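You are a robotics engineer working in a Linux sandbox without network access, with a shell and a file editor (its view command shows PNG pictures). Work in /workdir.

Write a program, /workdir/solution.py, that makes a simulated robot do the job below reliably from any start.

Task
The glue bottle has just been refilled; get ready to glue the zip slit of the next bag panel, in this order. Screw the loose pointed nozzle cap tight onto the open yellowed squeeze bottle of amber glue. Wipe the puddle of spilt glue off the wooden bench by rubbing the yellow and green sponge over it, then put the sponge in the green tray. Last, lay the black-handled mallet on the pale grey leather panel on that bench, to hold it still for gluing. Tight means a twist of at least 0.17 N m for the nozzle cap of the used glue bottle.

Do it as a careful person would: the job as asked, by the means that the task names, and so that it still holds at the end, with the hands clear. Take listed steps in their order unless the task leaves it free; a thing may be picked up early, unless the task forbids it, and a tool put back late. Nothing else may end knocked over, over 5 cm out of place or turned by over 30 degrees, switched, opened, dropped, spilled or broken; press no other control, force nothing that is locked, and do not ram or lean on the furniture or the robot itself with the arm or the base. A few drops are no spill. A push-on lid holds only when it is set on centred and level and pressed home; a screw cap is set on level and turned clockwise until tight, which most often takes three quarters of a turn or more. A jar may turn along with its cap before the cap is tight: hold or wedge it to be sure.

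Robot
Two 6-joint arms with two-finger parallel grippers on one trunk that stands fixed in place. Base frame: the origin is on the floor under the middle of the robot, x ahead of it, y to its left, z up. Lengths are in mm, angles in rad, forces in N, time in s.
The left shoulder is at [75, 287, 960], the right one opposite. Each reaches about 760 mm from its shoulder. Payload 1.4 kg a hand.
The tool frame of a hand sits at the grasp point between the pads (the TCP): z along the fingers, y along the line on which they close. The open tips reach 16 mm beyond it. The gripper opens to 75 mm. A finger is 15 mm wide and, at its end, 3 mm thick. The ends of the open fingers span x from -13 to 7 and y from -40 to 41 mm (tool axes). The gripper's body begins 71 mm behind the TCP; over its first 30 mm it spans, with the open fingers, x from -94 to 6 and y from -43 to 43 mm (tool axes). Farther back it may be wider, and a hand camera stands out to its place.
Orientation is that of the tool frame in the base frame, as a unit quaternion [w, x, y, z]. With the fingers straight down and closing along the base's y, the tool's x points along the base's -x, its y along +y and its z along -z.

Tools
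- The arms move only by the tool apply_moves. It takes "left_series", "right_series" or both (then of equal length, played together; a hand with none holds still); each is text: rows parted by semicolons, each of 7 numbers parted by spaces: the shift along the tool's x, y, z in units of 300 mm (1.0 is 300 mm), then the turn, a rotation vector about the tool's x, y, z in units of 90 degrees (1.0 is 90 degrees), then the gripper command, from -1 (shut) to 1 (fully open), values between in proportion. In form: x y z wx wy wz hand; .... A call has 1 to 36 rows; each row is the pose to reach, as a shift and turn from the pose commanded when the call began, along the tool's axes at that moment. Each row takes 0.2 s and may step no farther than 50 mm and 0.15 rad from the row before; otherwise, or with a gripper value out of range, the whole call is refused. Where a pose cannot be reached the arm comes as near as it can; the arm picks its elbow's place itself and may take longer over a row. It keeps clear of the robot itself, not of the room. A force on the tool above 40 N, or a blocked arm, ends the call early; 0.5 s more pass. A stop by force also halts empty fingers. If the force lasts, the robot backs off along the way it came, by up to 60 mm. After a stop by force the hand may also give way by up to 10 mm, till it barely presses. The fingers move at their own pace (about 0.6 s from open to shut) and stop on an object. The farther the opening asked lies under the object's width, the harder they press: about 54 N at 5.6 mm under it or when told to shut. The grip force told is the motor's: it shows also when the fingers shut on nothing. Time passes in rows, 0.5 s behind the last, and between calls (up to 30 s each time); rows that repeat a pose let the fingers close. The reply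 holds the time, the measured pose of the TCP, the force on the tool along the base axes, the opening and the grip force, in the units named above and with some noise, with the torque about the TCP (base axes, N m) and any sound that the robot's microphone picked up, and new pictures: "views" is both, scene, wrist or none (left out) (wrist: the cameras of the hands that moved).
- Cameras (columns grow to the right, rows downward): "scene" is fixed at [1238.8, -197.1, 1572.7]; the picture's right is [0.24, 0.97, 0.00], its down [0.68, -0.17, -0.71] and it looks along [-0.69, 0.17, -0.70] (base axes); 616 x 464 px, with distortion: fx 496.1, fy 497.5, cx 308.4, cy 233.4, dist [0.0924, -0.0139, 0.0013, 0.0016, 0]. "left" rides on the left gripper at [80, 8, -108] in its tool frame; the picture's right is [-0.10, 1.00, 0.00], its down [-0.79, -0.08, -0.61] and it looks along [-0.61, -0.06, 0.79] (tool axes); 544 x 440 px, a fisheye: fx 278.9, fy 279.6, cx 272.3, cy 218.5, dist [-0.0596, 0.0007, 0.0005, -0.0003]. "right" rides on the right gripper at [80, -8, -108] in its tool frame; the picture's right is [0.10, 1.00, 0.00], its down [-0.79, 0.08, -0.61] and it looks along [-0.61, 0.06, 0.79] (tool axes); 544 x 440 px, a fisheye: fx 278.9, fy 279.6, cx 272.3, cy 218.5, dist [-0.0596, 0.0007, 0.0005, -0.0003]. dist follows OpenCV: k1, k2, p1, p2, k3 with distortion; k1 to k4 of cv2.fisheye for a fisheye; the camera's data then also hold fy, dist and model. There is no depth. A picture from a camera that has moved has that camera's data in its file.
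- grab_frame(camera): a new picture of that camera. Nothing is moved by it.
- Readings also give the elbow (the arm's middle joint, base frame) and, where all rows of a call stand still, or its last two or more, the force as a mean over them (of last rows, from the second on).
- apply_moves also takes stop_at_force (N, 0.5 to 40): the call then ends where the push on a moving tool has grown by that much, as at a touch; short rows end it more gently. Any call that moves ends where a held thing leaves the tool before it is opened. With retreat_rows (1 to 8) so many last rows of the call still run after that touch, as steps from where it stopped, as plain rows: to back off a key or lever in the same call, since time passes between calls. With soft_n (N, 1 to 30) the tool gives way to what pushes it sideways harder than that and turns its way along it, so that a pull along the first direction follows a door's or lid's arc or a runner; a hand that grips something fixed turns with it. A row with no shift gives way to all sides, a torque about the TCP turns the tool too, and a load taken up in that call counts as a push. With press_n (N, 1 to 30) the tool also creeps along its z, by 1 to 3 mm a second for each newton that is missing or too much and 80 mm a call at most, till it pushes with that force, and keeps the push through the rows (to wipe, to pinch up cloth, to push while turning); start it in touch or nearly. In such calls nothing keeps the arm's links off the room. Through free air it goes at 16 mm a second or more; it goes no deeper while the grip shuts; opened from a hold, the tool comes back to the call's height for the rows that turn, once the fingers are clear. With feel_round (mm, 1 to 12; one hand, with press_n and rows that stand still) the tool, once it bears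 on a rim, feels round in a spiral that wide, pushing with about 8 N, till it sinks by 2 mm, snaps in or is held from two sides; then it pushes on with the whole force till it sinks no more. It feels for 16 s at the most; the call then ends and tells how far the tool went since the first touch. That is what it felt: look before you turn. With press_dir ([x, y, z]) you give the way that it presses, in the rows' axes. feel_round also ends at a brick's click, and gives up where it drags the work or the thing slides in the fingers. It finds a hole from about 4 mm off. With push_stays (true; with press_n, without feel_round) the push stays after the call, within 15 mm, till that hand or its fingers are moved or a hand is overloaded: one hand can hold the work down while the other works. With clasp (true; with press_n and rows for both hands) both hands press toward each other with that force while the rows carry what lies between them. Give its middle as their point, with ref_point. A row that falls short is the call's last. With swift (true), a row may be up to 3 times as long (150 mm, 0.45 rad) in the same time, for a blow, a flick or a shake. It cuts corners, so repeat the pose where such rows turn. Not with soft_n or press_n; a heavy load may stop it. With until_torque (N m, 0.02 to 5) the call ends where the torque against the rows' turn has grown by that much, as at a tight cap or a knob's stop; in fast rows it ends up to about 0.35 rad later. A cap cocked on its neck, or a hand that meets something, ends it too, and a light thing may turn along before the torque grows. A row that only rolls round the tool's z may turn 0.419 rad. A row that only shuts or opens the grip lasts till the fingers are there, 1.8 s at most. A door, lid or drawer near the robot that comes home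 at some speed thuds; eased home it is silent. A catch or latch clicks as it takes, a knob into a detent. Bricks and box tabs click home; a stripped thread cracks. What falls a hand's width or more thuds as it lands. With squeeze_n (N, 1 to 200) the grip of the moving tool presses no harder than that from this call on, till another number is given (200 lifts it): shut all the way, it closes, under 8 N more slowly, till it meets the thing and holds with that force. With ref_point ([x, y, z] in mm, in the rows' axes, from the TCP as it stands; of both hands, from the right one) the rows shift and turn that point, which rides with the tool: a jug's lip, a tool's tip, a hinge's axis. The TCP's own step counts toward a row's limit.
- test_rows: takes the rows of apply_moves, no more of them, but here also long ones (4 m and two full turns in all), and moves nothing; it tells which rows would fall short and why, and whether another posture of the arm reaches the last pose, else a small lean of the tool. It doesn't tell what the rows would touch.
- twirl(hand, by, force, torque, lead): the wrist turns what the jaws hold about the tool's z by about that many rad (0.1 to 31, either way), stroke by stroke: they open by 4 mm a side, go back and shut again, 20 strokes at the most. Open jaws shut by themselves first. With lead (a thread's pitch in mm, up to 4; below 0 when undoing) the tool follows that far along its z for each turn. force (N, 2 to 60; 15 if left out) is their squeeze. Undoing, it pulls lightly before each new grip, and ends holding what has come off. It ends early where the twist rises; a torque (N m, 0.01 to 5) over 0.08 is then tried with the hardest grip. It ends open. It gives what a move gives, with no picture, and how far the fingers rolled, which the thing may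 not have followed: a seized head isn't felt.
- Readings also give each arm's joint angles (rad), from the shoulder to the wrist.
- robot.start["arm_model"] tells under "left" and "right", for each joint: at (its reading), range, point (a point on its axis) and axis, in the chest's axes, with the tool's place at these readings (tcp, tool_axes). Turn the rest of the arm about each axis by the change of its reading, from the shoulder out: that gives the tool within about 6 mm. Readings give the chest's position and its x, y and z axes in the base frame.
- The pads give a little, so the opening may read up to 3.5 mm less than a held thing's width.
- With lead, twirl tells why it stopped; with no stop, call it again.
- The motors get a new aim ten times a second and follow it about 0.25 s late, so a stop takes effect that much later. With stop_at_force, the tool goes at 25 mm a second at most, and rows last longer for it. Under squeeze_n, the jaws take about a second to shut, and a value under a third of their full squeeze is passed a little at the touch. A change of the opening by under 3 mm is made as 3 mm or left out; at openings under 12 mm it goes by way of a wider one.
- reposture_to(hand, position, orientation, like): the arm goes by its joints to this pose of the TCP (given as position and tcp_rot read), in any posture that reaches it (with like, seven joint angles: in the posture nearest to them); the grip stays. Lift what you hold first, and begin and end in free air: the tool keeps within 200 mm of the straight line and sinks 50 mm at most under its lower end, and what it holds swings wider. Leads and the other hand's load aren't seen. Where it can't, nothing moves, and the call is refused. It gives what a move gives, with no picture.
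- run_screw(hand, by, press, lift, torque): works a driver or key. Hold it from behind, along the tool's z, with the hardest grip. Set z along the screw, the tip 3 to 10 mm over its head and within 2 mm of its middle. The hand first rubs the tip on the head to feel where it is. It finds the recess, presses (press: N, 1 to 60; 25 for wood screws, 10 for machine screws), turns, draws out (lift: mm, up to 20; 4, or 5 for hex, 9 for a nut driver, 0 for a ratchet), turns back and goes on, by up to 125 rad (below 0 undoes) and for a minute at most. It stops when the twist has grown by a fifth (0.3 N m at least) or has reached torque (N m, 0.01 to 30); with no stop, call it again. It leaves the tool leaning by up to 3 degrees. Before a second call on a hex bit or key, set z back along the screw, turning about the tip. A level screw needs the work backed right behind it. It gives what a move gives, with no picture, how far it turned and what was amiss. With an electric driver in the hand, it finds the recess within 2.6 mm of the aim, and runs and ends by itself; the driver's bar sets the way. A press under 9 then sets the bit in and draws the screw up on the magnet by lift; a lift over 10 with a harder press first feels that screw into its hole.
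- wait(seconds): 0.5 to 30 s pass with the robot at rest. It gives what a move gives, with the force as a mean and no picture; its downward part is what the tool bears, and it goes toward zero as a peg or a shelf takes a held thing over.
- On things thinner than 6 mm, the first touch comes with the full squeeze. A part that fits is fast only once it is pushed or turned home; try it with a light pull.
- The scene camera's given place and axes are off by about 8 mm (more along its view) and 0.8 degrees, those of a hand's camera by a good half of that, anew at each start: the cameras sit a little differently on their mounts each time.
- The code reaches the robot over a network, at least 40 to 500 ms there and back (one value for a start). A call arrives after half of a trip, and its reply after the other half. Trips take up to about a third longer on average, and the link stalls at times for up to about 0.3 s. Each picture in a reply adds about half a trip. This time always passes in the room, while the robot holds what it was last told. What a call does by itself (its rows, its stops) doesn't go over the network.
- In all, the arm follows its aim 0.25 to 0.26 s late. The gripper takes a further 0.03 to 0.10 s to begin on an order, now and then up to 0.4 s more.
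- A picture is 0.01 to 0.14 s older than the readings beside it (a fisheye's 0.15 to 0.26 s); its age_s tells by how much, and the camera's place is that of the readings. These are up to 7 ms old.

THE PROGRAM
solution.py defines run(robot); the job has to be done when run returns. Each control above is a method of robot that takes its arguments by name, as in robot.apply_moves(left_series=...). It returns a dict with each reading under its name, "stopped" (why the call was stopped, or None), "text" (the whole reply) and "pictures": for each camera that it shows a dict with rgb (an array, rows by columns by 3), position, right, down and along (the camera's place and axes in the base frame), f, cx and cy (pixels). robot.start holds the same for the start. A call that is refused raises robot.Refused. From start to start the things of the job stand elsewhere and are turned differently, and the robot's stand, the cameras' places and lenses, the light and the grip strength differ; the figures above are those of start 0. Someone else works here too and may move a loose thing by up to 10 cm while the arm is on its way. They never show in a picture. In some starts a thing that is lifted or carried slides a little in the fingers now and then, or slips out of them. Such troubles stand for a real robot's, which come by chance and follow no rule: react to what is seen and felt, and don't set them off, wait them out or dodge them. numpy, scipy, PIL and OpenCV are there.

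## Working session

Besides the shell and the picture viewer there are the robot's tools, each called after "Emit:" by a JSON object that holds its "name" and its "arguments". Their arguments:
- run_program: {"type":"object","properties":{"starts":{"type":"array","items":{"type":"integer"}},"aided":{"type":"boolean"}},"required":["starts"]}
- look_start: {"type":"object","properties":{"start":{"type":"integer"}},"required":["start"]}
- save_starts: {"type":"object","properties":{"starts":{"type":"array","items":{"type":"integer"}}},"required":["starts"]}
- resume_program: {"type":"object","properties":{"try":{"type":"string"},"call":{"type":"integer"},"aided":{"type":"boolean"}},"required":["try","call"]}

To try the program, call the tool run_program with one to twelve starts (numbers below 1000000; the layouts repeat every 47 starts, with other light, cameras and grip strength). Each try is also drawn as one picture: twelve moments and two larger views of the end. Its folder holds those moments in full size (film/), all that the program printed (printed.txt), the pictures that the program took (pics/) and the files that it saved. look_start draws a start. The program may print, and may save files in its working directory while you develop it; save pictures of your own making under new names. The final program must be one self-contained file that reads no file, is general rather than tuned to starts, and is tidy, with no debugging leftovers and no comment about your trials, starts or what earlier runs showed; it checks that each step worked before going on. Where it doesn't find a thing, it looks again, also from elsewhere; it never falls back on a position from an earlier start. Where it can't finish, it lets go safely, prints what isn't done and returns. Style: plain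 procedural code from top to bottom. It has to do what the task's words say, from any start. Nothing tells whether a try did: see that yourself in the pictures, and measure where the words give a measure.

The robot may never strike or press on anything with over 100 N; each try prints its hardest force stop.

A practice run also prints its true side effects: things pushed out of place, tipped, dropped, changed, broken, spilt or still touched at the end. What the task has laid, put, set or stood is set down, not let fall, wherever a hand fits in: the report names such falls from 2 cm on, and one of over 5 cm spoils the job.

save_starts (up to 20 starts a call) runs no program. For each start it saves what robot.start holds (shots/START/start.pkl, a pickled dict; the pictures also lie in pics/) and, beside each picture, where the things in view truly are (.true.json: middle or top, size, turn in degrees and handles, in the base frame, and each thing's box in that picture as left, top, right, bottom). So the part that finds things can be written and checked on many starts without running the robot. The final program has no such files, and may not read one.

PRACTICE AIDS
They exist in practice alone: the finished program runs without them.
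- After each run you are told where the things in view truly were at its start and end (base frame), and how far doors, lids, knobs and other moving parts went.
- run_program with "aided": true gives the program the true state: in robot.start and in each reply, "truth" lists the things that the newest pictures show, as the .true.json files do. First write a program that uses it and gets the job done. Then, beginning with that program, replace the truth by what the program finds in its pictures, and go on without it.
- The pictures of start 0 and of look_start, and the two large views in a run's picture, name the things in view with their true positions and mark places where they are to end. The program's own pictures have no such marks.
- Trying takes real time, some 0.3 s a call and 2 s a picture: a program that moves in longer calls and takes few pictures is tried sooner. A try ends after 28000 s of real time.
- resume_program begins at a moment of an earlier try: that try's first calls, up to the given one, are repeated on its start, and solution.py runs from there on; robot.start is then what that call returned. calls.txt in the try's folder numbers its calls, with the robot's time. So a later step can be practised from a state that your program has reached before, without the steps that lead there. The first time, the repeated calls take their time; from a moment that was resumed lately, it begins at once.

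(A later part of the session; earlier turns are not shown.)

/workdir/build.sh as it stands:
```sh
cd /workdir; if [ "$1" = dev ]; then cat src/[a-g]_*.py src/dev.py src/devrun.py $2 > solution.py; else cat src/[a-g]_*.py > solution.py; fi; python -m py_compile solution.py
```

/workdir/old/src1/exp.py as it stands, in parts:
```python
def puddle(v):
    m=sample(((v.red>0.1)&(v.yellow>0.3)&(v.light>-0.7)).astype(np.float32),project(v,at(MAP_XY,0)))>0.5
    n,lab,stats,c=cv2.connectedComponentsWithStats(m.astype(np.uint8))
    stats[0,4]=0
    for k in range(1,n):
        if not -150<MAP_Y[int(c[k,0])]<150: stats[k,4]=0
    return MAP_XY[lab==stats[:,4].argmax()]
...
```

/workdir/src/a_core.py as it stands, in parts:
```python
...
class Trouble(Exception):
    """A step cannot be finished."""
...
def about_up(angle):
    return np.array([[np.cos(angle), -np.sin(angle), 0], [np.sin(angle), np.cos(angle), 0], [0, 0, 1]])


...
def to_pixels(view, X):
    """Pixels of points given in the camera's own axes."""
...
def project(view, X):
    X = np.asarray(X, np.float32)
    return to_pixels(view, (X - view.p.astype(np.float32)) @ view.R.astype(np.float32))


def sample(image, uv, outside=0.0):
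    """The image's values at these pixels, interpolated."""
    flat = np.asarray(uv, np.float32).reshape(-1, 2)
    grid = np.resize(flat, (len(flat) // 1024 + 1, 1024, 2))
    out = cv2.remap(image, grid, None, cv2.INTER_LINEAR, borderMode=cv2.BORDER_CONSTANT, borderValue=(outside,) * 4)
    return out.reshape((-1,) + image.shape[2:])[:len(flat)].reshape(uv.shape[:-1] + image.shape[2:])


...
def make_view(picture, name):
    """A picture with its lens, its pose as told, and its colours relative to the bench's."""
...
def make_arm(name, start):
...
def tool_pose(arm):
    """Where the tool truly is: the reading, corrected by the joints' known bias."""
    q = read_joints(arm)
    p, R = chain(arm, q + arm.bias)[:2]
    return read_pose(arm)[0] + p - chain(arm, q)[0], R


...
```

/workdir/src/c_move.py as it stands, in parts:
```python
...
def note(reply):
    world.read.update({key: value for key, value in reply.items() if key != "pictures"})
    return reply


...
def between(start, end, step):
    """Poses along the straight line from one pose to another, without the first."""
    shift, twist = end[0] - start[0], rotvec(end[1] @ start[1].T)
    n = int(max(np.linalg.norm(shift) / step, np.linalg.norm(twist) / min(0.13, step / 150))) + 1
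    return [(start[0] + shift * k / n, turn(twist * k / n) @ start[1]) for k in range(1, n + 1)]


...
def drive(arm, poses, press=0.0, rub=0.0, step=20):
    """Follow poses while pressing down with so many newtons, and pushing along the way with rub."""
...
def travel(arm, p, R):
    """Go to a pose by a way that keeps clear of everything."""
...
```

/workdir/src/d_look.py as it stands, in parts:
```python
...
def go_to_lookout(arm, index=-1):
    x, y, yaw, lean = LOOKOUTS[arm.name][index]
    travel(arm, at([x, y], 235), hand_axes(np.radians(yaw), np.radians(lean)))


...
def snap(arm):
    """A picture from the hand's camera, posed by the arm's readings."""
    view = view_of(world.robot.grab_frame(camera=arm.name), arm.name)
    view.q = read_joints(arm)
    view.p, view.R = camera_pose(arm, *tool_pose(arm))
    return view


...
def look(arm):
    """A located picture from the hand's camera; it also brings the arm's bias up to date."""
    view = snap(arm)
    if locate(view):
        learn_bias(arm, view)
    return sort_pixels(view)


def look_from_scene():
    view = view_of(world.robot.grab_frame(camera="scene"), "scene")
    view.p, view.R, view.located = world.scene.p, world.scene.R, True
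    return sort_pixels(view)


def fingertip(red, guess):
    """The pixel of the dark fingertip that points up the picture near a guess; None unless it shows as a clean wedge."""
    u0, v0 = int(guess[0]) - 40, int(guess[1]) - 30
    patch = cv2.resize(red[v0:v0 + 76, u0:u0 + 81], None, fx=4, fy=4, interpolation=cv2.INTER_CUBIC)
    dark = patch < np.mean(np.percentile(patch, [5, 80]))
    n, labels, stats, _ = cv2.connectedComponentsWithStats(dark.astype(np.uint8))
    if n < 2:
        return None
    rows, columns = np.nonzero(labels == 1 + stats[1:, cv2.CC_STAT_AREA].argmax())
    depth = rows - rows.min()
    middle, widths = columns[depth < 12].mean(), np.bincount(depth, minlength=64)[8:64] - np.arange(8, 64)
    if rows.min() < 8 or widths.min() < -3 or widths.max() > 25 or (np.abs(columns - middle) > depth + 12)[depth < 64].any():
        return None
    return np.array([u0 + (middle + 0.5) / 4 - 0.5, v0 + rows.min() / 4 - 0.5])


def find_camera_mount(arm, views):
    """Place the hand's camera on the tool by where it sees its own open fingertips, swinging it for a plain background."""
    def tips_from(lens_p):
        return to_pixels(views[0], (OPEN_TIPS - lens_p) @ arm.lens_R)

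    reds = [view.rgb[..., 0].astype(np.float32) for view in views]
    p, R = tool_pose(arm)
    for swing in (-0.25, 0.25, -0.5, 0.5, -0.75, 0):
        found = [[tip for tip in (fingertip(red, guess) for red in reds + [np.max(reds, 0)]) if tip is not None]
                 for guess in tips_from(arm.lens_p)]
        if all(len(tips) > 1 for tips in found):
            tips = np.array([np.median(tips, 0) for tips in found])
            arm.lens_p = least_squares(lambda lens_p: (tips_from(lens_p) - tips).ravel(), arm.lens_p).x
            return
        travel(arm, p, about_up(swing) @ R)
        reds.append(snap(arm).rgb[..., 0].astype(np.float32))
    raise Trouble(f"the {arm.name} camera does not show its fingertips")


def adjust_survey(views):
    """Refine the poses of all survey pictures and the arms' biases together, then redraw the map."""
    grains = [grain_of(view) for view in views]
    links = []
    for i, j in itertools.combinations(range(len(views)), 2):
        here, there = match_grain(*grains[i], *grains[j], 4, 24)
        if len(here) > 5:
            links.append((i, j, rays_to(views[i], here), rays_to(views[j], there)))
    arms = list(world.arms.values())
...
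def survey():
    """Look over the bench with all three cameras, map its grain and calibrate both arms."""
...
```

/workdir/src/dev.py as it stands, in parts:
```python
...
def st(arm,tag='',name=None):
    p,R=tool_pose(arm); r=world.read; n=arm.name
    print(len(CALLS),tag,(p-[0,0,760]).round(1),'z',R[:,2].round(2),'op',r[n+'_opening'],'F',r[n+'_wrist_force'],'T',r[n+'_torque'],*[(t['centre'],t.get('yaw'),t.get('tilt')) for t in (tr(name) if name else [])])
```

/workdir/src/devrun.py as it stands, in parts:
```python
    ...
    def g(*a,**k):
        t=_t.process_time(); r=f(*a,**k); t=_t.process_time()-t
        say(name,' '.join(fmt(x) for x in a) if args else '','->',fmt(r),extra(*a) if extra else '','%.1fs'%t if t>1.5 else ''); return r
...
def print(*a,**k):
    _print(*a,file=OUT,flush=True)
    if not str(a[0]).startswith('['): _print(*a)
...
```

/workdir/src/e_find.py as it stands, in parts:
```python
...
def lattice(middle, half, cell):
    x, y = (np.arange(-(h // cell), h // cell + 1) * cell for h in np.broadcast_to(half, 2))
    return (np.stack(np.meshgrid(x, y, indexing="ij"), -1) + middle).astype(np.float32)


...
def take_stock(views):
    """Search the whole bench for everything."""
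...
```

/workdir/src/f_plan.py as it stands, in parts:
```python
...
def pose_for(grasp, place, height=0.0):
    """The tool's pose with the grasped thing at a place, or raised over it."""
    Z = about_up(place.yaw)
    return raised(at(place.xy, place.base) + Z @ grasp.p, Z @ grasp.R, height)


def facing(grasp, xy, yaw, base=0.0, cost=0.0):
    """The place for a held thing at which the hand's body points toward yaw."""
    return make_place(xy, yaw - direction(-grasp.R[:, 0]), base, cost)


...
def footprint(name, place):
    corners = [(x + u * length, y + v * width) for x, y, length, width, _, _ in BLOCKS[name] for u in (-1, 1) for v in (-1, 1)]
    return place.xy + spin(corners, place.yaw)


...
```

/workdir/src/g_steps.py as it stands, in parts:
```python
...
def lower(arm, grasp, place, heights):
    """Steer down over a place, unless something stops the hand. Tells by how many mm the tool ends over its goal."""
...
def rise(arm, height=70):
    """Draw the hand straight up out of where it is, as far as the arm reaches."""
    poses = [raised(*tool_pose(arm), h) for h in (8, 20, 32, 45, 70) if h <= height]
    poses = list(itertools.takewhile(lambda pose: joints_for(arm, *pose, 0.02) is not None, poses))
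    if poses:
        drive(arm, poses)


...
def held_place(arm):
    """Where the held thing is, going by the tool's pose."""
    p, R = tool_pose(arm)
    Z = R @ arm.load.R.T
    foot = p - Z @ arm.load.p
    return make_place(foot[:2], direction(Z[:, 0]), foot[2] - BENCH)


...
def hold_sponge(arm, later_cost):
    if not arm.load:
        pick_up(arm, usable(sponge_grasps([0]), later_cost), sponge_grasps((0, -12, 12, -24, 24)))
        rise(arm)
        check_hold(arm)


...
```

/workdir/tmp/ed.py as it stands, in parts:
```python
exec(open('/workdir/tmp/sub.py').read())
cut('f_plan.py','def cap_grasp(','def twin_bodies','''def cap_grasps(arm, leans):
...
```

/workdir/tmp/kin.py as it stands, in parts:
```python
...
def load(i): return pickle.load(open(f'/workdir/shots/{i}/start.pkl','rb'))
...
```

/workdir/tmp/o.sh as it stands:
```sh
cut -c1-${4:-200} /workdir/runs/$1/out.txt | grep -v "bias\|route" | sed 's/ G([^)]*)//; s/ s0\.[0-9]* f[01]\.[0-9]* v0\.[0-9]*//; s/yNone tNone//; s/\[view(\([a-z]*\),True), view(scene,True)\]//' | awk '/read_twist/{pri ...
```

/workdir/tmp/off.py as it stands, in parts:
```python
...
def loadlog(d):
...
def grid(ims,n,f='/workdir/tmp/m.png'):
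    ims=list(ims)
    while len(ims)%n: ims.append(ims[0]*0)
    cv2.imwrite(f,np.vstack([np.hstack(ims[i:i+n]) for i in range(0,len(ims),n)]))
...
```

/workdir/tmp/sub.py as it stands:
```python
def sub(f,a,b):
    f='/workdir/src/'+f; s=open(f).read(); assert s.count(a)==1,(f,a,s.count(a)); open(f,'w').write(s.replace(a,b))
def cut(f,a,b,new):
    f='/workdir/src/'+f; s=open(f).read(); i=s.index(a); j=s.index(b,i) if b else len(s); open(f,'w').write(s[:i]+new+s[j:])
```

View /workdir/tmp/m.png

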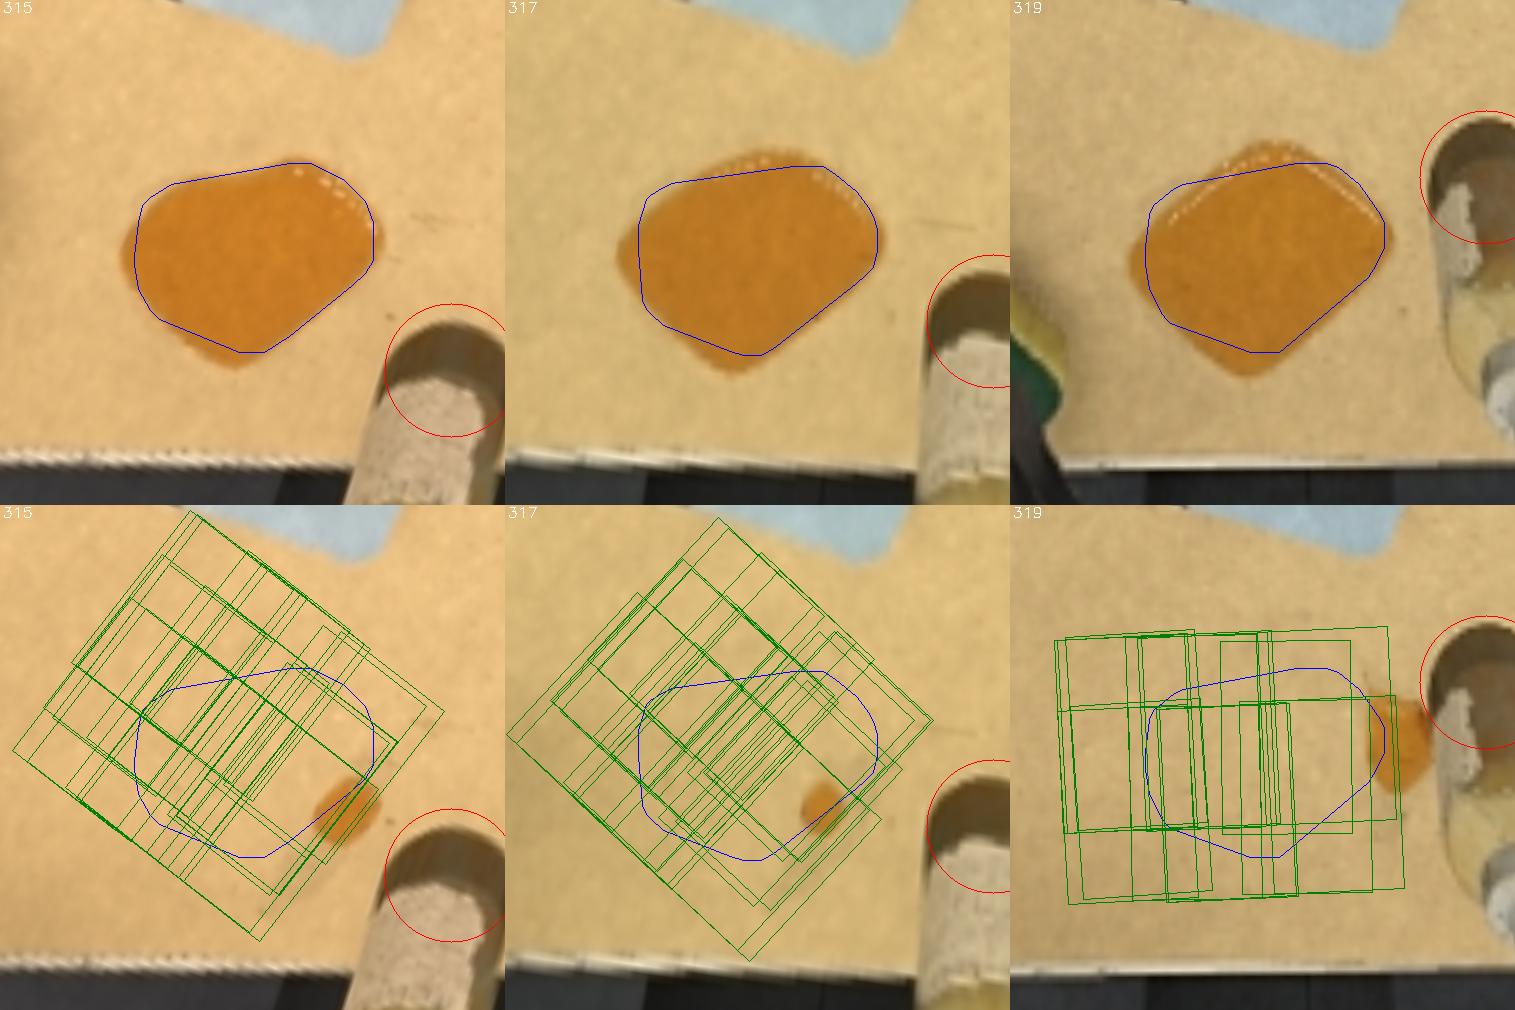

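```bash
cd /workdir && cat src/hook1.py src/hook2.py; sh tmp/o.sh 038_start319 1 200 200 | grep -n "cap_on_bottle\|rub\|glue_left\|shut_on left\|lower left" | head -20 | cut -c1-200
```

```text
def mode():
    b=np.array([t for t in world.robot.start['truth'] if t['name'].startswith('used') and 'centre' in t][0]['centre'][:2])
    M={(508,-322):('cock',7),(447,-188):('cock',13),(434,-238):('cock',20),(454,-116):('drop',0),(482,-109):('drop',1),(378,-188):('drop',2)}
    return M[min(M,key=lambda k:np.linalg.norm(b-k))]
_fn=find_neck
def find_neck(arm,place):
    m,v=mode()
    T=turn([0,np.radians(-v),0]); arm.load.R=T@arm.load.R; arm.load.p=T@arm.load.p
    return _fn(arm,place)
def drop(arm):
    n=arm.load.name; w=arm.load.width
    say('DROP',n,armstate(arm),tru(n)); arm.load=None; arm.burden=0; set_grip(arm,w); note(world.robot.wait(seconds=2)); say(world.read['text'][-200:]); note(world.robot.grab_frame(camera='scene')); say('  ->',tru(n))
    note(world.robot.wait(seconds=5)); note(world.robot.grab_frame(camera='scene')); say('  ->',tru(n)); go_to_lookout(arm)
def _run(robot):
    world.robot=robot; take_stock(survey()); m,v=mode(); say('MODE',m,v); L,R=world.arms['left'],world.arms['right']
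    try:
        if m=='cock': tighten_cap()
        else:
            pick_up(R,cap_grasps(R,[14]),[]); rise(R,(32,70,70)[v])
            if v==2:
                p,Q=tool_pose(R); travel(R,p+[0,-20,70],Q)
            drop(R)
    except Trouble as t:
        print(t); free_hands()
    hold_sponge(L,lambda g:0)
    if v in (1,13): travel(L,*pose_for(L.load,facing(L.load,world.glue.mean(0),0),110))
    drop(L)
    pick_up(R,mallet_lifts(),mallet_slides()); R.burden=4; rise(R)
    if v in (1,13,2): 
        pl=best_rest(R,R.load,rests_on_panel())[0]
        if pl: travel(R,*pose_for(R.load,pl,70))
    drop(R)
    look_round()
def brief(o): return {k:v for k,v in o.items() if k not in('pictures','truth') and not k.startswith(('left_','right_','chest')) and k!='text'},[l for l in o['text'].split('\n') if not l.startswith(('left_','right_','chest','time','taken'))]
def _run(robot):
    world.robot=robot; start=robot.start; note(start)
    world.arms = {name: make_arm(name, start) for name in ("left", "right")}
    R=world.arms['right']; go_to_lookout(R,0)
    rows='; '.join('0 %.3f 0 0 0 0 1'%(k*0.1) for k in range(1,10))
    print('T1',brief(robot.test_rows(right_series=rows)))
    print('T2',brief(robot.test_rows(right_series='0 0.01 0 0 0 0 1')))
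    print('T3',brief(robot.test_rows(right_series='0 0 0 0 0 2 1; 0 0 0 0 0 0 1;0 0 0 0 0 -2 1')))
    def rp(p,Q):
        x,y,z,w=Rotation.from_matrix(Q).as_quat()
        o=note(robot.reposture_to(hand='right',position=[float(c) for c in p],orientation=[w,x,y,z],like=world.read['right_joint angles'])); print('RP',brief(o)); print('  gap',pose_gap(*read_pose(R),p,Q))
    print('before',pose_gap(*read_pose(R),*R.aim),world.read['time_s'])
    rp(*R.aim); rp(*read_pose(R)); R.aim=read_pose(R)
    for d in ([30,0,0],[-30,0,0],[0,0,0]):
        play(R,[(R.aim[0]+d,R.aim[1])]*3); print('play',pose_gap(*read_pose(R),*R.aim))
    p,Q=R.aim
    o=note(robot.apply_moves(right_series=rows)); print('A',brief(o),read_pose(R)[0]-p)
    try: rp(*read_pose(R))
    except robot.Refused as e: print('refused',e)
    try: rp(p,Q)
    except robot.Refused as e: print('refused',e)
    R.aim=(p,Q)
    for d in ([30,0,0],[-30,0,0]):
        play(R,[(R.aim[0]+d,R.aim[1])]*3); print('play',pose_gap(*read_pose(R),*R.aim))
31:[54] cap_on_bottle  -> True P([483.9 -99.5] 0 b106) 
33:[57] lower left P([ 484.2 -100. ] 0 b0) [55, 42] -> 42.51 tcp[461.6 -71.6 125.6] op75.0 F[-1.9, 2.9, 3.2]  
34:[59] cap_on_bottle  -> True P([ 484.2 -100. ] 0 b108) 
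36:[65] lower left P([ 483.4 -100.2] 0 b0) [30, 20, 12, 0] -> -1.34 tcp[474.6 -87.7  81.8] op75.0 F[-3.1, 1.4, 2.3]  
40:0.04 0.04 0.01 0.07 0.08 0.08 0.08 0.10 0.08 0.09 0.10 0.09 0.03 0.05 0.05 0.04 0.07 0.06 0.04 0.13 0.12 0.06 0.04 0.09 0.12 0.06 0.12 0.09 0.07 0.07 0.07 0.09 0.08 0.07 0.09 0.19 0.22 0.28 0.32 0.
43:[225] lower left P([414.2 150.3] 46 b0) [55, 42] -> 40.90 tcp[400.4 137.3  68.3] op74.8 F[0.0, -0.5, 1.0]  
45:[233] lower left P([414.2 150.3] 46 b0) [30, 20, 10, 0] -> -1.23 tcp[408.5 145.8  26.2] op74.8 F[1.2, -1.6, 1.4]  
46:[234] shut_on left -> None tcp[408.8 145.7  25.6] op36.1 F[0.1, -0.3, 2.7]  
49:[240] lower left P([426.8  22.5] 3 b0) [45, 20, 8, 0] -> 4.52 tcp[420.3  21.3  30.2] op33.1 F[-2.5, 1.7, 3.0]  
50:[255] rub  -> None tcp[431.8  27.4  91.4] op32.9 F[3.0, -2.4, -0.3] 
51:[258] glue_left  -> arr46  
53:[269] lower left P([414.2 150.3] 46 b0) [50, 35, 20, 1] -> 2.96 tcp[409.8 145.3  28.6] op33.1 F[-0.5, -1.0, 3.9]  
55:[286] cap_on_bottle  -> True None 
65:[292] lower left P([416.  151.1] 46 b0) [55, 42] -> 42.43 tcp[407.3 140.2  69.9] op74.8 F[-0.3, -0.4, 1.9]  
67:[300] lower left P([416.  151.1] 46 b0) [30, 20, 10, 0] -> 0.78 tcp[412.  146.2  28.2] op74.8 F[2.3, -0.6, -2.5]  
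68:[301] shut_on left -> None tcp[413.  146.2  31.7] op33.6 F[-0.6, -0.1, 0.5]  
71:[313] lower left P([416.  151.1] 46 b0) [50, 35, 20, 1] -> 0.57 tcp[412.1 146.1  32.2] op32.2 F[-2.7, 0.9, 1.5]  
73:[330] cap_on_bottle  -> True None 
83:[336] lower left P([416.2 150.1] 46 b0) [55, 42] -> 42.75 tcp[406.5 139.   70.2] op75.0 F[-0.1, -1.3, 1.8]  
85:[344] lower left P([416.2 150.1] 46 b0) [30, 20, 10, 0] -> 0.07 tcp[412.1 145.3  27.5] op75.0 F[2.5, -0.8, -0.8]  
```

```bash
cd /workdir && cat > src/hook3.py <<'E'
def _run(robot):
    world.robot=robot; take_stock(survey()); L=world.arms['left']; mid=world.puddle.mean(0); S=1.6; ims=[]
    def pic(tag,marks=()):
        v=look_from_scene(); g=lattice(mid,120,1/S)
        im=sample(v.rgb[:,:,::-1].copy(),project(v,at(g,0)))[::-1,::-1].copy()
        def px(xy): return (np.array(g.shape[:2])/2-(np.asarray(xy)-mid)*S)[...,::-1].astype(int)
        cv2.polylines(im,[cv2.convexHull(px(world.puddle))],True,(255,0,0),1)
        for k,m in enumerate(marks): cv2.polylines(im,[px(footprint('sponge',m)[[0,1,3,2]])],True,((0,128,0),(0,0,200))[k>0],1)
        cv2.putText(im,tag+' t%d'%world.read['time_s'],(2,12),0,0.5,(255,255,255),1); ims.append(im)
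        pad=ims+[ims[0]*0]*(-len(ims)%4); cv2.imwrite('wipe.png',np.vstack([np.hstack(pad[i:i+4]) for i in range(0,len(pad),4)]))
    pic('start')
    hold_sponge(L,lambda g:0 if abs(g.R[2,2]+0.88)<0.02 else 3); go_to_lookout(L); note(robot.wait(seconds=30)); pic('wait')
    def stroke(pts,yaw=0,press=4):
        pl=[facing(L.load,mid+p,yaw) for p in pts]; travel(L,*pose_for(L.load,pl[0],70)); look(L); lower(L,L.load,pl[0],(45,20,8,0)); marks=[held_place(L)]
        for a,b in zip(pl[:1]+pl,pl):
            drive(L,between(pose_for(L.load,a),pose_for(L.load,b),6),press=press,rub=2); st(L)
            if a is not b: marks.append(held_place(L))
        rise(L); go_to_lookout(L); pic(str(pts),marks)
    stroke([(0,90),(0,50)])
    stroke([(0,50),(0,20)])
    stroke([(0,-5)])
    stroke([(0,-20),(0,30)])
    stroke([(0,20),(0,-20)])
    stroke([(-30,-20),(30,-20)])
E
sh build.sh dev src/hook3.py
```

```text
(no output)
```

Emit:
{"name": "run_program", "arguments": {"starts": [318,317]}}

```text
start 318: the program ran to its end; ended at 281 s after 116 calls; force stops 0; side effects: sponge is still touched; picture: runs/043_start318/film.png
truly, at the start (base frame, mm): used glue bottle middle [352.0, -87.0, 819.0], turned -24.0 degrees; sponge middle [335.0, 219.0, 776.0]; tray for finished tags top [528.0, 428.0, 763.0], turned 35.0 degrees; two-faced mallet middle [566.0, -254.0, 772.0], turned 94.0 degrees; top panel of the left pile middle [600.0, 64.0, 763.0], its own corners [[561.0, 179.0, 764.0], [499.0, -3.0, 762.0], [624.0, -46.0, 763.0], [686.0, 136.0, 762.0]], 100% lying open; nozzle cap of the used glue bottle middle [390.0, -260.0, 793.0], turned -90.0 degrees; tray for finished tags middle [528.0, 428.0, 772.0], turned 35.0 degrees
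truly, at the end (base frame, mm): used glue bottle middle [352.0, -87.0, 819.0], turned -24.0 degrees; sponge middle [380.0, 406.0, 996.0]; tray for finished tags top [528.0, 428.0, 763.0], turned 35.0 degrees; two-faced mallet middle [566.0, -254.0, 772.0], turned 94.0 degrees; top panel of the left pile middle [600.0, 64.0, 763.0], its own corners [[561.0, 179.0, 764.0], [499.0, -3.0, 762.0], [624.0, -46.0, 763.0], [686.0, 136.0, 762.0]], 100% lying open; tray for finished tags middle [528.0, 428.0, 772.0], turned 35.0 degrees; nozzle cap of the used glue bottle middle [390.0, -260.0, 793.0], turned -90.0 degrees; glue brush middle [435.0, -676.0, 765.0], turned -87.0 degrees; lid of the glue pot middle [460.0, -750.0, 818.0], turned -90.0 degrees; pencil middle [680.0, 460.0, 764.0], turned -80.0 degrees; glue pot middle [460.0, -750.0, 791.0], turned -90.0 degrees; nozzle cap of the new glue bottle middle [600.0, -750.0, 898.0], turned -70.0 degrees; blunt bone folder middle [720.0, -529.0, 763.0], turned -78.0 degrees; crepe rubber block middle [640.0, -670.0, 769.0], turned -70.0 degrees; new glue bottle middle [600.0, -750.0, 819.0], turned -70.0 degrees; pad of work tickets middle [730.0, 285.0, 763.0], turned -84.0 degrees
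47  [384.4 117.   27.9] z [ 0.47 -0.   -0.88] op 25.8 F [-1.0, 0.8, 6.0] T [0.03, -0.02, 0.0]
48  [384.5 105.2  28.6] z [ 0.47  0.11 -0.88] op 24.4 F [-3.3, 8.9, 9.9] T [-0.04, -0.07, -0.03]
60  [383.3  77.9  27.5] z [ 0.47 -0.   -0.88] op 24.8 F [-2.2, 1.3, 7.9] T [0.0, 0.06, -0.03]
61  [383.3  67.5  27.7] z [ 0.47  0.07 -0.88] op 24.6 F [-3.0, 6.4, 7.8] T [0.04, -0.04, -0.04]
73  [385.6  23.1  26.6] z [ 0.47 -0.   -0.88] op 24.8 F [-2.0, 1.7, 7.8] T [0.06, 0.0, 0.02]
85  [383.9   7.2  27.2] z [ 0.47 -0.01 -0.88] op 24.8 F [-0.9, 0.8, 6.7] T [-0.01, 0.04, -0.03]
86  [387.9  49.9  26.2] z [ 0.48 -0.03 -0.88] op 24.6 F [1.9, -5.7, 1.0] T [-0.03, -0.06, 0.1]
98  [385.2  48.8  26.7] z [ 0.47 -0.   -0.88] op 24.8 F [-0.7, -0.6, 6.1] T [-0.05, -0.02, 0.0]
99  [383.7  36.7  28.4] z [ 0.46  0.11 -0.88] op 24.4 F [-2.6, 8.9, 8.6] T [-0.09, -0.04, -0.05]
111  [354.4   7.4  27.7] z [ 0.47 -0.   -0.88] op 24.8 F [-0.4, 0.8, 6.5] T [-0.05, 0.0, -0.02]
112  [401.6   7.5  27.1] z [ 0.43 -0.01 -0.9 ] op 24.8 F [-8.3, 1.3, 7.9] T [-0.01, -0.1, 0.07]

start 317: the program ran to its end; ended at 300 s after 117 calls; force stops 0; side effects: sponge is still touched; picture: runs/043_start317/film.png
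truly, at the start (base frame, mm): used glue bottle middle [368.0, -116.0, 819.0], turned 71.0 degrees; sponge middle [509.0, 192.0, 776.0]; tray for finished tags top [533.0, 398.0, 763.0], turned -48.0 degrees; two-faced mallet middle [593.0, -279.0, 772.0], turned -168.0 degrees; top panel of the left pile middle [600.0, 14.0, 763.0], its own corners [[561.0, 129.0, 764.0], [499.0, -53.0, 762.0], [624.0, -96.0, 763.0], [686.0, 86.0, 762.0]], 100% lying open; nozzle cap of the used glue bottle middle [390.0, -310.0, 793.0], turned -90.0 degrees; tray for finished tags middle [533.0, 398.0, 772.0], turned -48.0 degrees
truly, at the end (base frame, mm): used glue bottle middle [368.0, -116.0, 819.0], turned 71.0 degrees; sponge middle [385.0, 381.0, 976.0]; tray for finished tags top [533.0, 398.0, 763.0], turned -48.0 degrees; two-faced mallet middle [593.0, -279.0, 772.0], turned -168.0 degrees; top panel of the left pile middle [600.0, 14.0, 763.0], its own corners [[561.0, 129.0, 764.0], [499.0, -53.0, 762.0], [624.0, -96.0, 763.0], [686.0, 86.0, 762.0]], 100% lying open; nozzle cap of the used glue bottle middle [390.0, -310.0, 793.0], turned -90.0 degrees; tray for finished tags middle [533.0, 398.0, 772.0], turned -48.0 degrees; glue brush middle [435.0, -726.0, 765.0], turned -87.0 degrees; pencil middle [680.0, 410.0, 764.0], turned -80.0 degrees; lid of the glue pot middle [460.0, -800.0, 818.0], turned -90.0 degrees; blunt bone folder middle [720.0, -579.0, 763.0], turned -78.0 degrees; glue pot middle [460.0, -800.0, 791.0], turned -90.0 degrees; nozzle cap of the new glue bottle middle [600.0, -800.0, 898.0], turned -70.0 degrees; crepe rubber block middle [640.0, -720.0, 769.0], turned -70.0 degrees; rubber stamp middle [770.0, 410.0, 799.0], turned -85.0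 degrees; pad of work tickets middle [730.0, 235.0, 763.0], turned -84.0 degrees
48  [386.3  79.4  26.5] z [ 0.47 -0.   -0.88] op 32.8 F [-0.3, 0.3, 5.7] T [0.05, 0.02, -0.03]
49  [386.2  52.6  24.6] z [ 0.47  0.05 -0.88] op 32.8 F [-1.7, 5.8, 6.3] T [0.04, -0.04, -0.05]
61  [387.   40.2  26.7] z [ 0.47  0.   -0.88] op 32.8 F [-1.7, 1.1, 5.8] T [0.03, 0.03, 0.0]
62  [386.5  22.6  25.5] z [ 0.47  0.05 -0.88] op 32.8 F [-1.6, 6.5, 5.1] T [0.02, -0.02, -0.04]
74  [385.8 -14.9  26. ] z [ 0.47  0.   -0.88] op 32.8 F [-3.7, 5.2, 6.5] T [-0.01, -0.05, 0.0]
86  [387.6 -28.9  25.7] z [ 0.47  0.   -0.88] op 32.8 F [-0.2, -1.3, 6.5] T [-0.01, 0.01, -0.06]
87  [389.6  15.5  25.4] z [ 0.48 -0.02 -0.88] op 32.8 F [0.6, -3.3, 2.7] T [0.0, -0.02, 0.05]
99  [387.1   9.7  25.9] z [ 0.47 -0.   -0.88] op 32.8 F [0.9, -0.5, 4.8] T [0.03, 0.0, -0.03]
100  [386.7 -14.4  24.6] z [ 0.47  0.06 -0.88] op 32.8 F [-1.6, 7.5, 6.2] T [0.04, -0.11, -0.03]
112  [357.4 -29.4  26.1] z [ 0.47  0.   -0.88] op 32.8 F [1.4, -1.8, 5.5] T [0.04, 0.08, -0.06]
113  [409.8 -28.4  23.9] z [ 0.45  0.   -0.89] op 32.8 F [-6.1, 2.3, 5.0] T [0.02, -0.06, 0.03]
```

```bash
cd /workdir && head -c 2500 runs/043_start318/out.txt | cut -c1-230; python - <<'E'
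exec(open('/workdir/tmp/off.py').read())
L=loadlog('043_start318'); print([a.lens_p for a in L['arms'].values()]); print(sorted(L['by']))
a=cv2.imread('/workdir/runs/043_start317/wipe.png'); b=cv2.imread('/workdir/runs/043_start318/wipe.png'); cv2.imwrite('/workdir/tmp/m.png',np.vstack([a,b]))
E
```

```text
[0] route left [400.  80. 235.] lift 0.00
[2] route left [500. 220. 235.] lift 0.00
[4] route left [380. 380. 235.] lift 0.00
[6] route left [384. 382. 232.] lift 0.00
[8] route left [384. 382. 232.] lift 0.00
[10] route left [384. 382. 232.] lift 0.00
[12] route left [384. 382. 232.] lift 0.00
[14] route right [ 400. -100.  235.] lift 0.00
[16] route right [ 520. -220.  235.] lift 0.00
[18] route right [ 400. -440.  235.] lift 0.00
[20] take_stock  -> None bottleP([ 334.4 -103.8] 0 b0 s0.39 f0.68 v0.95) true 
 capP([ 360.4 -276.8] 0 b0 s0.84 f0.70 v0.97) true 
 trayP([538.6 389.6] 31 b0 s0.80 f1.00 v0.98) true 
 panelP([581.3  31.5] 67 b0 s0.90 f1.00 v0.97) true 
 spongeP([337.5 198.9] 92 b0 s0.89 f1.00 v0.96) true 
 malletP([ 535.9 -281.5] 361 b0 s0.62 f0.71 v0.94) true 
arr1781 6.2s
[21] usable  -> [G(sponge p[-7.  0. 27.] z[ 0.47  0.   -0.88] c0.3), G(sponge p[ 7. -0. 27.] z[-0.47  0.   -0.88] c0.3), G(sponge p[-6.  0. 27.] z[ 0.34  0.   -0.94] c3.3), G(sponge p[10. -0. 26.] z[-0.69  0.   -0.72] c4.7)]  
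[22] route left [336. 230.  97.] lift 0.00
[24]    bias left [15.5  9.3  2.7  0.1 -2.3  1.7] 146
[25] check_on sponge [view(left,True), view(scene,True)] -> 0.00 spo=0.88 bot=0.28/0.78 cap!0.57/0.53 tra=0.65 pan=0.90 mal=0.47/0.79 | spo:0.88/1.00 cap:- now P([337.5 198.9] 92 b0 s0.89 f1.00 v0.96) true  
[27] lower left G(sponge p[ 7. -0. 27.] z[-0.47  0.   -0.88] c0.3) P([337.5 198.9] 92 b0 s0.89 f1.00 v0.96) [55, 42] -> 41.82 tcp[336.2 216.4  69.2] op75.0 F[0.4, 0.9, 1.1]  
[28]    bias left [-1.   2.   0.9  0.3 -0.  -0.6] 105
[29] check_on sponge [view(left,True), view(scene,True)] -> 0.00 spo=0.88 bot=0.27/0.75 cap!0.61/0.51 tra=0.65 pan=0.90 mal=0.46/0.81 | spo:0.87/1.00 cap:- now P([337.5 198.9] 92 b0 s0.89 f1.00 v0.96) true  
[35] lower left G(sponge p[ 7. -0. 27.] z[-0.47  0.   -0.88] c0.3) P([337.5 198.9] 92 b0 s0.89 f1.00 v0.96) [30, 20, 10, 0] -> -0.92 tcp[332.5 205.6  26.5] op75.0 F[0.1, 1.1, -2.6]  
[36] shut_on left G(sponge p[ 7. -0. 27.] z[-0.47  0.   -0.88] c0.3) -> None tcp[332.9 205.2  27.3] op25.8 F[0.8, 0.9, -0.6]  
[37] check_hold left -> None tcp[331.7 228.8  96.5] op25.8 F[0.8, -0.4, -2.3] 
[37] route left [380. 380. 235.] lift 0.00
[40] route left [362. 118.  97.] lift 0.00
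[42]    bias left [-21.1  -7.9  -1.3  -4.3  -1.3  -0.7] 234
[46] lower left G(sponge p[ 7. -0. 27.] z[-0.47  0.   -0.88] c0.3) P([391.5 118.4] -180 b0) [45, 20, 8, 0] -> 2.52 tcp[385.6 118.7  29.8] op25.8 F[-1.4, -0.9, 3.2]  
47  [384.4 117.   27.9] z [ 0.47 
[array([ 64.78,   2.9 , -92.28]), array([  75.74,  -10.4 , -105.73])]
[2, 4, 6, 8, 10, 12, 14, 16, 18, 20, 21, 24, 25, 28, 29, 40, 42, 52, 55, 65, 68, 77, 80, 90, 93, 103, 106, 116]
```

View /workdir/tmp/m.png

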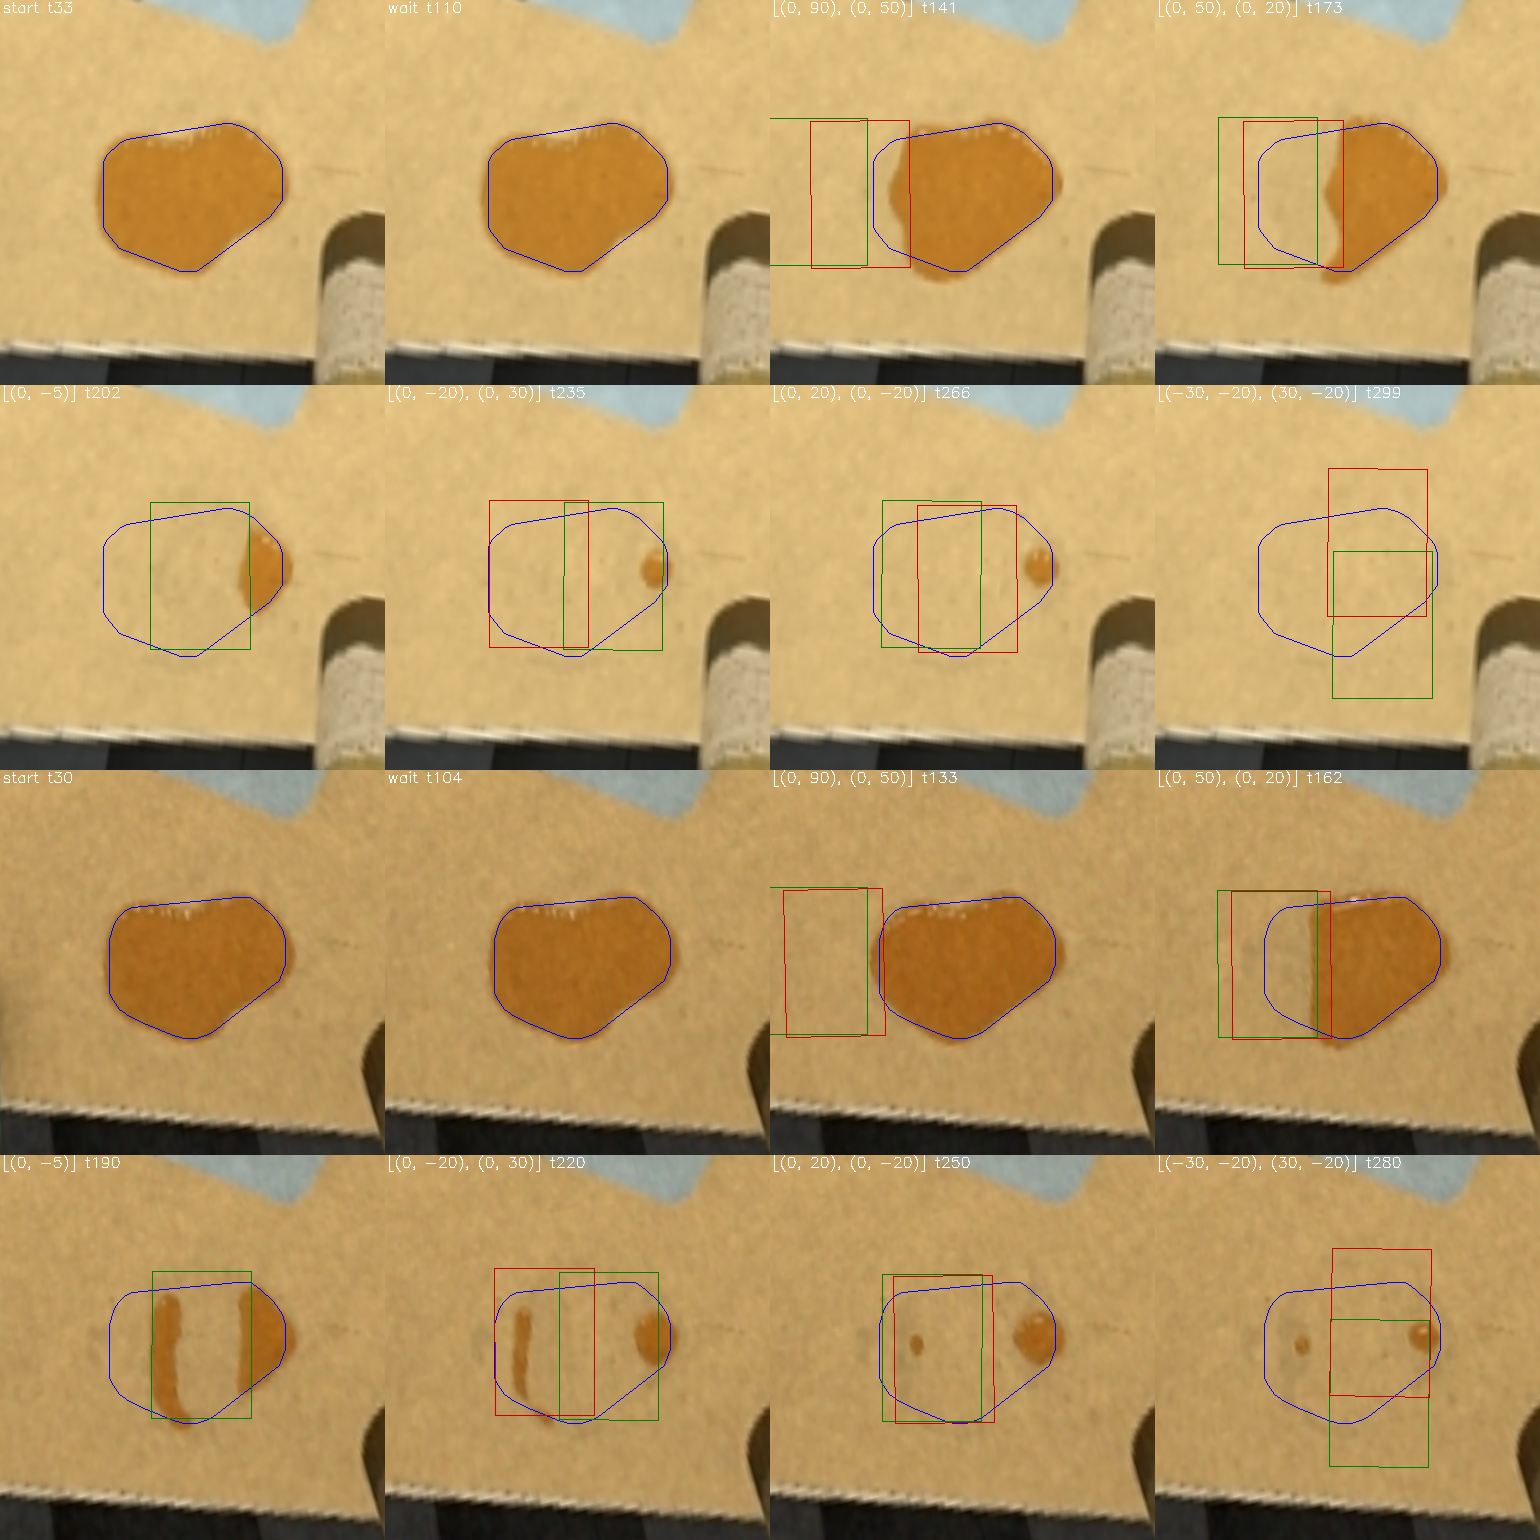

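```bash
cd /workdir && cat > tmp/t99.py <<'E'
exec(open('/workdir/tmp/off.py').read())
L=loadlog(sys.argv[1]); n=sys.argv[2]; world.read.update(L['start']); a0=make_arm(n,L['start']); arm=L['arms'][n]
vs=[v for v in L['V'] if v.name==n][1:8]; print([v.call for v in vs],a0.lens_p,arm.lens_p)
G=to_pixels(vs[0],(OPEN_TIPS-a0.lens_p)@a0.lens_R); got=to_pixels(vs[0],(OPEN_TIPS-arm.lens_p)@arm.lens_R); ims=[]
reds=[v.rgb[...,0].astype(np.float32) for v in vs]
for g,h in zip(G,got):
    for rgb,red in zip([v.rgb for v in vs]+[np.max([v.rgb for v in vs],0)],reds+[np.max(reds,0)]):
        t=fingertip(red,g); u0,v0=int(g[0])-40,int(g[1])-40; print(t,end=' ')
        im=cv2.resize(rgb[v0:v0+90,u0:u0+80,::-1],None,fx=2.4,fy=2.4,interpolation=cv2.INTER_CUBIC)
        for p,c in ((g,(0,255,0)),(h,(255,0,0)),(t,(0,0,255))):
            if p is not None: cv2.circle(im,tuple(int(x) for x in (p-[u0,v0]+0.5)*2.4),2,c,-1)
        ims.append(im)
    print()
grid(ims,len(vs)+1)
E
python tmp/t99.py 043_start318 left
```

```text
[2, 4, 6, 8, 10, 12, 14] [  79.6     7.93 -107.87] [ 64.78   2.9  -92.28]
[193.96 184.5 ] [194.04 184.5 ] [194.02 184.5 ] [194.03 184.5 ] [194.05 184.5 ] [194.02 184.5 ] None [194.1 184.5] 
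None None None [384.35 153.  ] None None None [345.68 171.5 ] 
```

View /workdir/tmp/m.png

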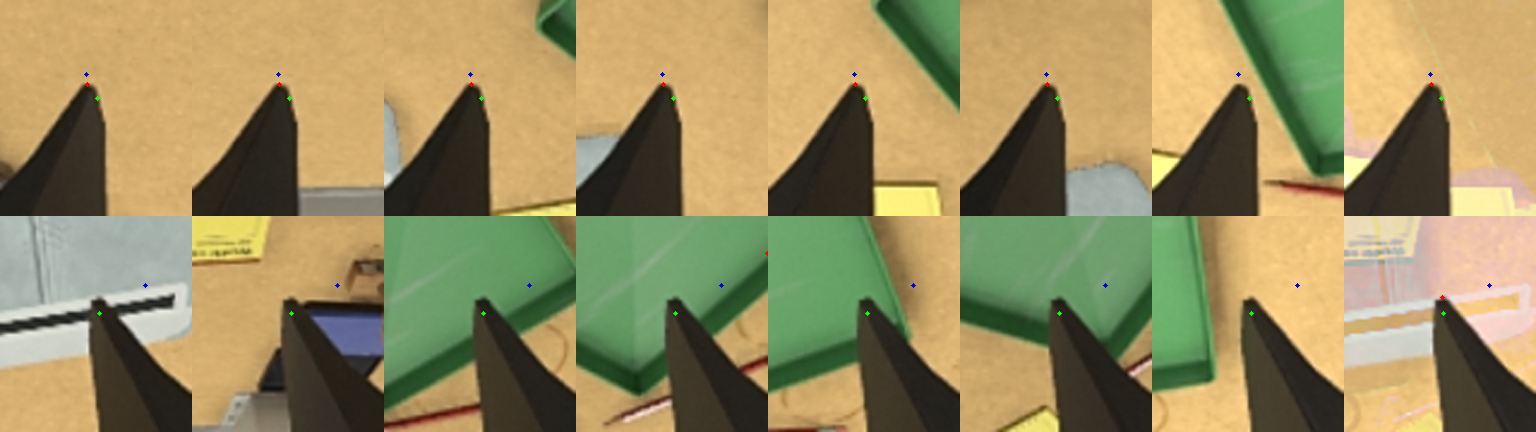

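```bash
cd /workdir && python - <<'E'
exec(open('/workdir/tmp/sub.py').read())
cut('d_look.py','def find_camera_mount(','def adjust_survey','''def find_camera_mount(arm, views):
    """Place the hand's camera on the tool by where it sees its own open fingertips.

    Only the fingers are dark in all of its views. If other dark things still cling to them, the hand swings for more views.
    """
    def tips_from(lens_p):
        return to_pixels(views[0], (OPEN_TIPS - lens_p) @ arm.lens_R)

    p, R = tool_pose(arm)
    for swing in (-0.3, 0.3, -0.6, 0.6, -0.9, 0):
        red = np.max([view.rgb[..., 0] for view in views], 0).astype(np.float32)
        tips = [fingertip(red, guess) for guess in tips_from(arm.lens_p)]
        if all(tip is not None for tip in tips):
            arm.lens_p = least_squares(lambda lens_p: (tips_from(lens_p) - tips).ravel(), arm.lens_p).x
            return
        travel(arm, p, about_up(swing) @ R)
        views = views + [snap(arm)]
    raise Trouble(f"the {arm.name} camera does not show its fingertips")


''')
sub('d_look.py','''        find_camera_mount(arm, views)
''','''        find_camera_mount(arm, views + [make_view(start["pictures"][arm.name], arm.name)])
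''')
sub('d_look.py','''    u0, v0 = int(guess[0]) - 40, int(guess[1]) - 30
    patch = cv2.resize(red[v0:v0 + 76, u0:u0 + 81], None''','''    u0, v0 = int(guess[0]) - 40, int(guess[1]) - 30
    patch = cv2.resize(red[v0:v0 + 76, u0:u0 + 81], None''')
E
cat > tmp/t95.py <<'E'
exec(open('/workdir/tmp/off.py').read())
T=pickle.load(open('/workdir/tmp/tips.pkl','rb')); N=[]; R=[]
for (d,n),e in T.items():
    vs=e['views'][:4]
    if len(vs)<4 or vs[3].call>12: continue
    G=to_pixels(vs[0],(OPEN_TIPS-e['lens_p'])@e['lens_R']); got=to_pixels(vs[0],(OPEN_TIPS-e['got'])@e['lens_R'])
    red=np.max([v.rgb[...,0] for v in vs],0).astype(np.float32)
    ts=[fingertip(red,g) for g in G]
    if any(t is None for t in ts): print(d,n,'none',[t is None for t in ts]); continue
    f=least_squares(lambda p:(to_pixels(vs[0],(OPEN_TIPS-p)@e['lens_R'])-ts).ravel(),e['lens_p']); R.append(np.abs(f.fun).max()); N.append(np.abs(ts-G).max(0))
    if np.abs(ts-got).max()>1.3: print(d,n,(ts-got).round(1).tolist(),(f.x-e['lens_p']).round(1),(f.x-e['got']).round(1))
print(len(R),np.percentile(R,[50,90,100]),np.max(N,0))
E
python tmp/t95.py
```

```text
025_start4 left none [False, True]
029_start273 right [[-0.3, 4.9], [0.6, 6.3]] [ 2.8 -1.   1.1] [ 1.9 -0.3  2.5]
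034_start299 left none [False, True]
035_start307 left none [False, True]
035_start312 left none [False, True]
038_start317 left none [False, True]
038_start318 left [[-0.0, -0.2], [-18.1, 0.9]] [-4.9  0.7  1.8] [  7.5   5.3 -13.5]
117 [0.25 0.66 0.96] [14.42 14.9 ]
```

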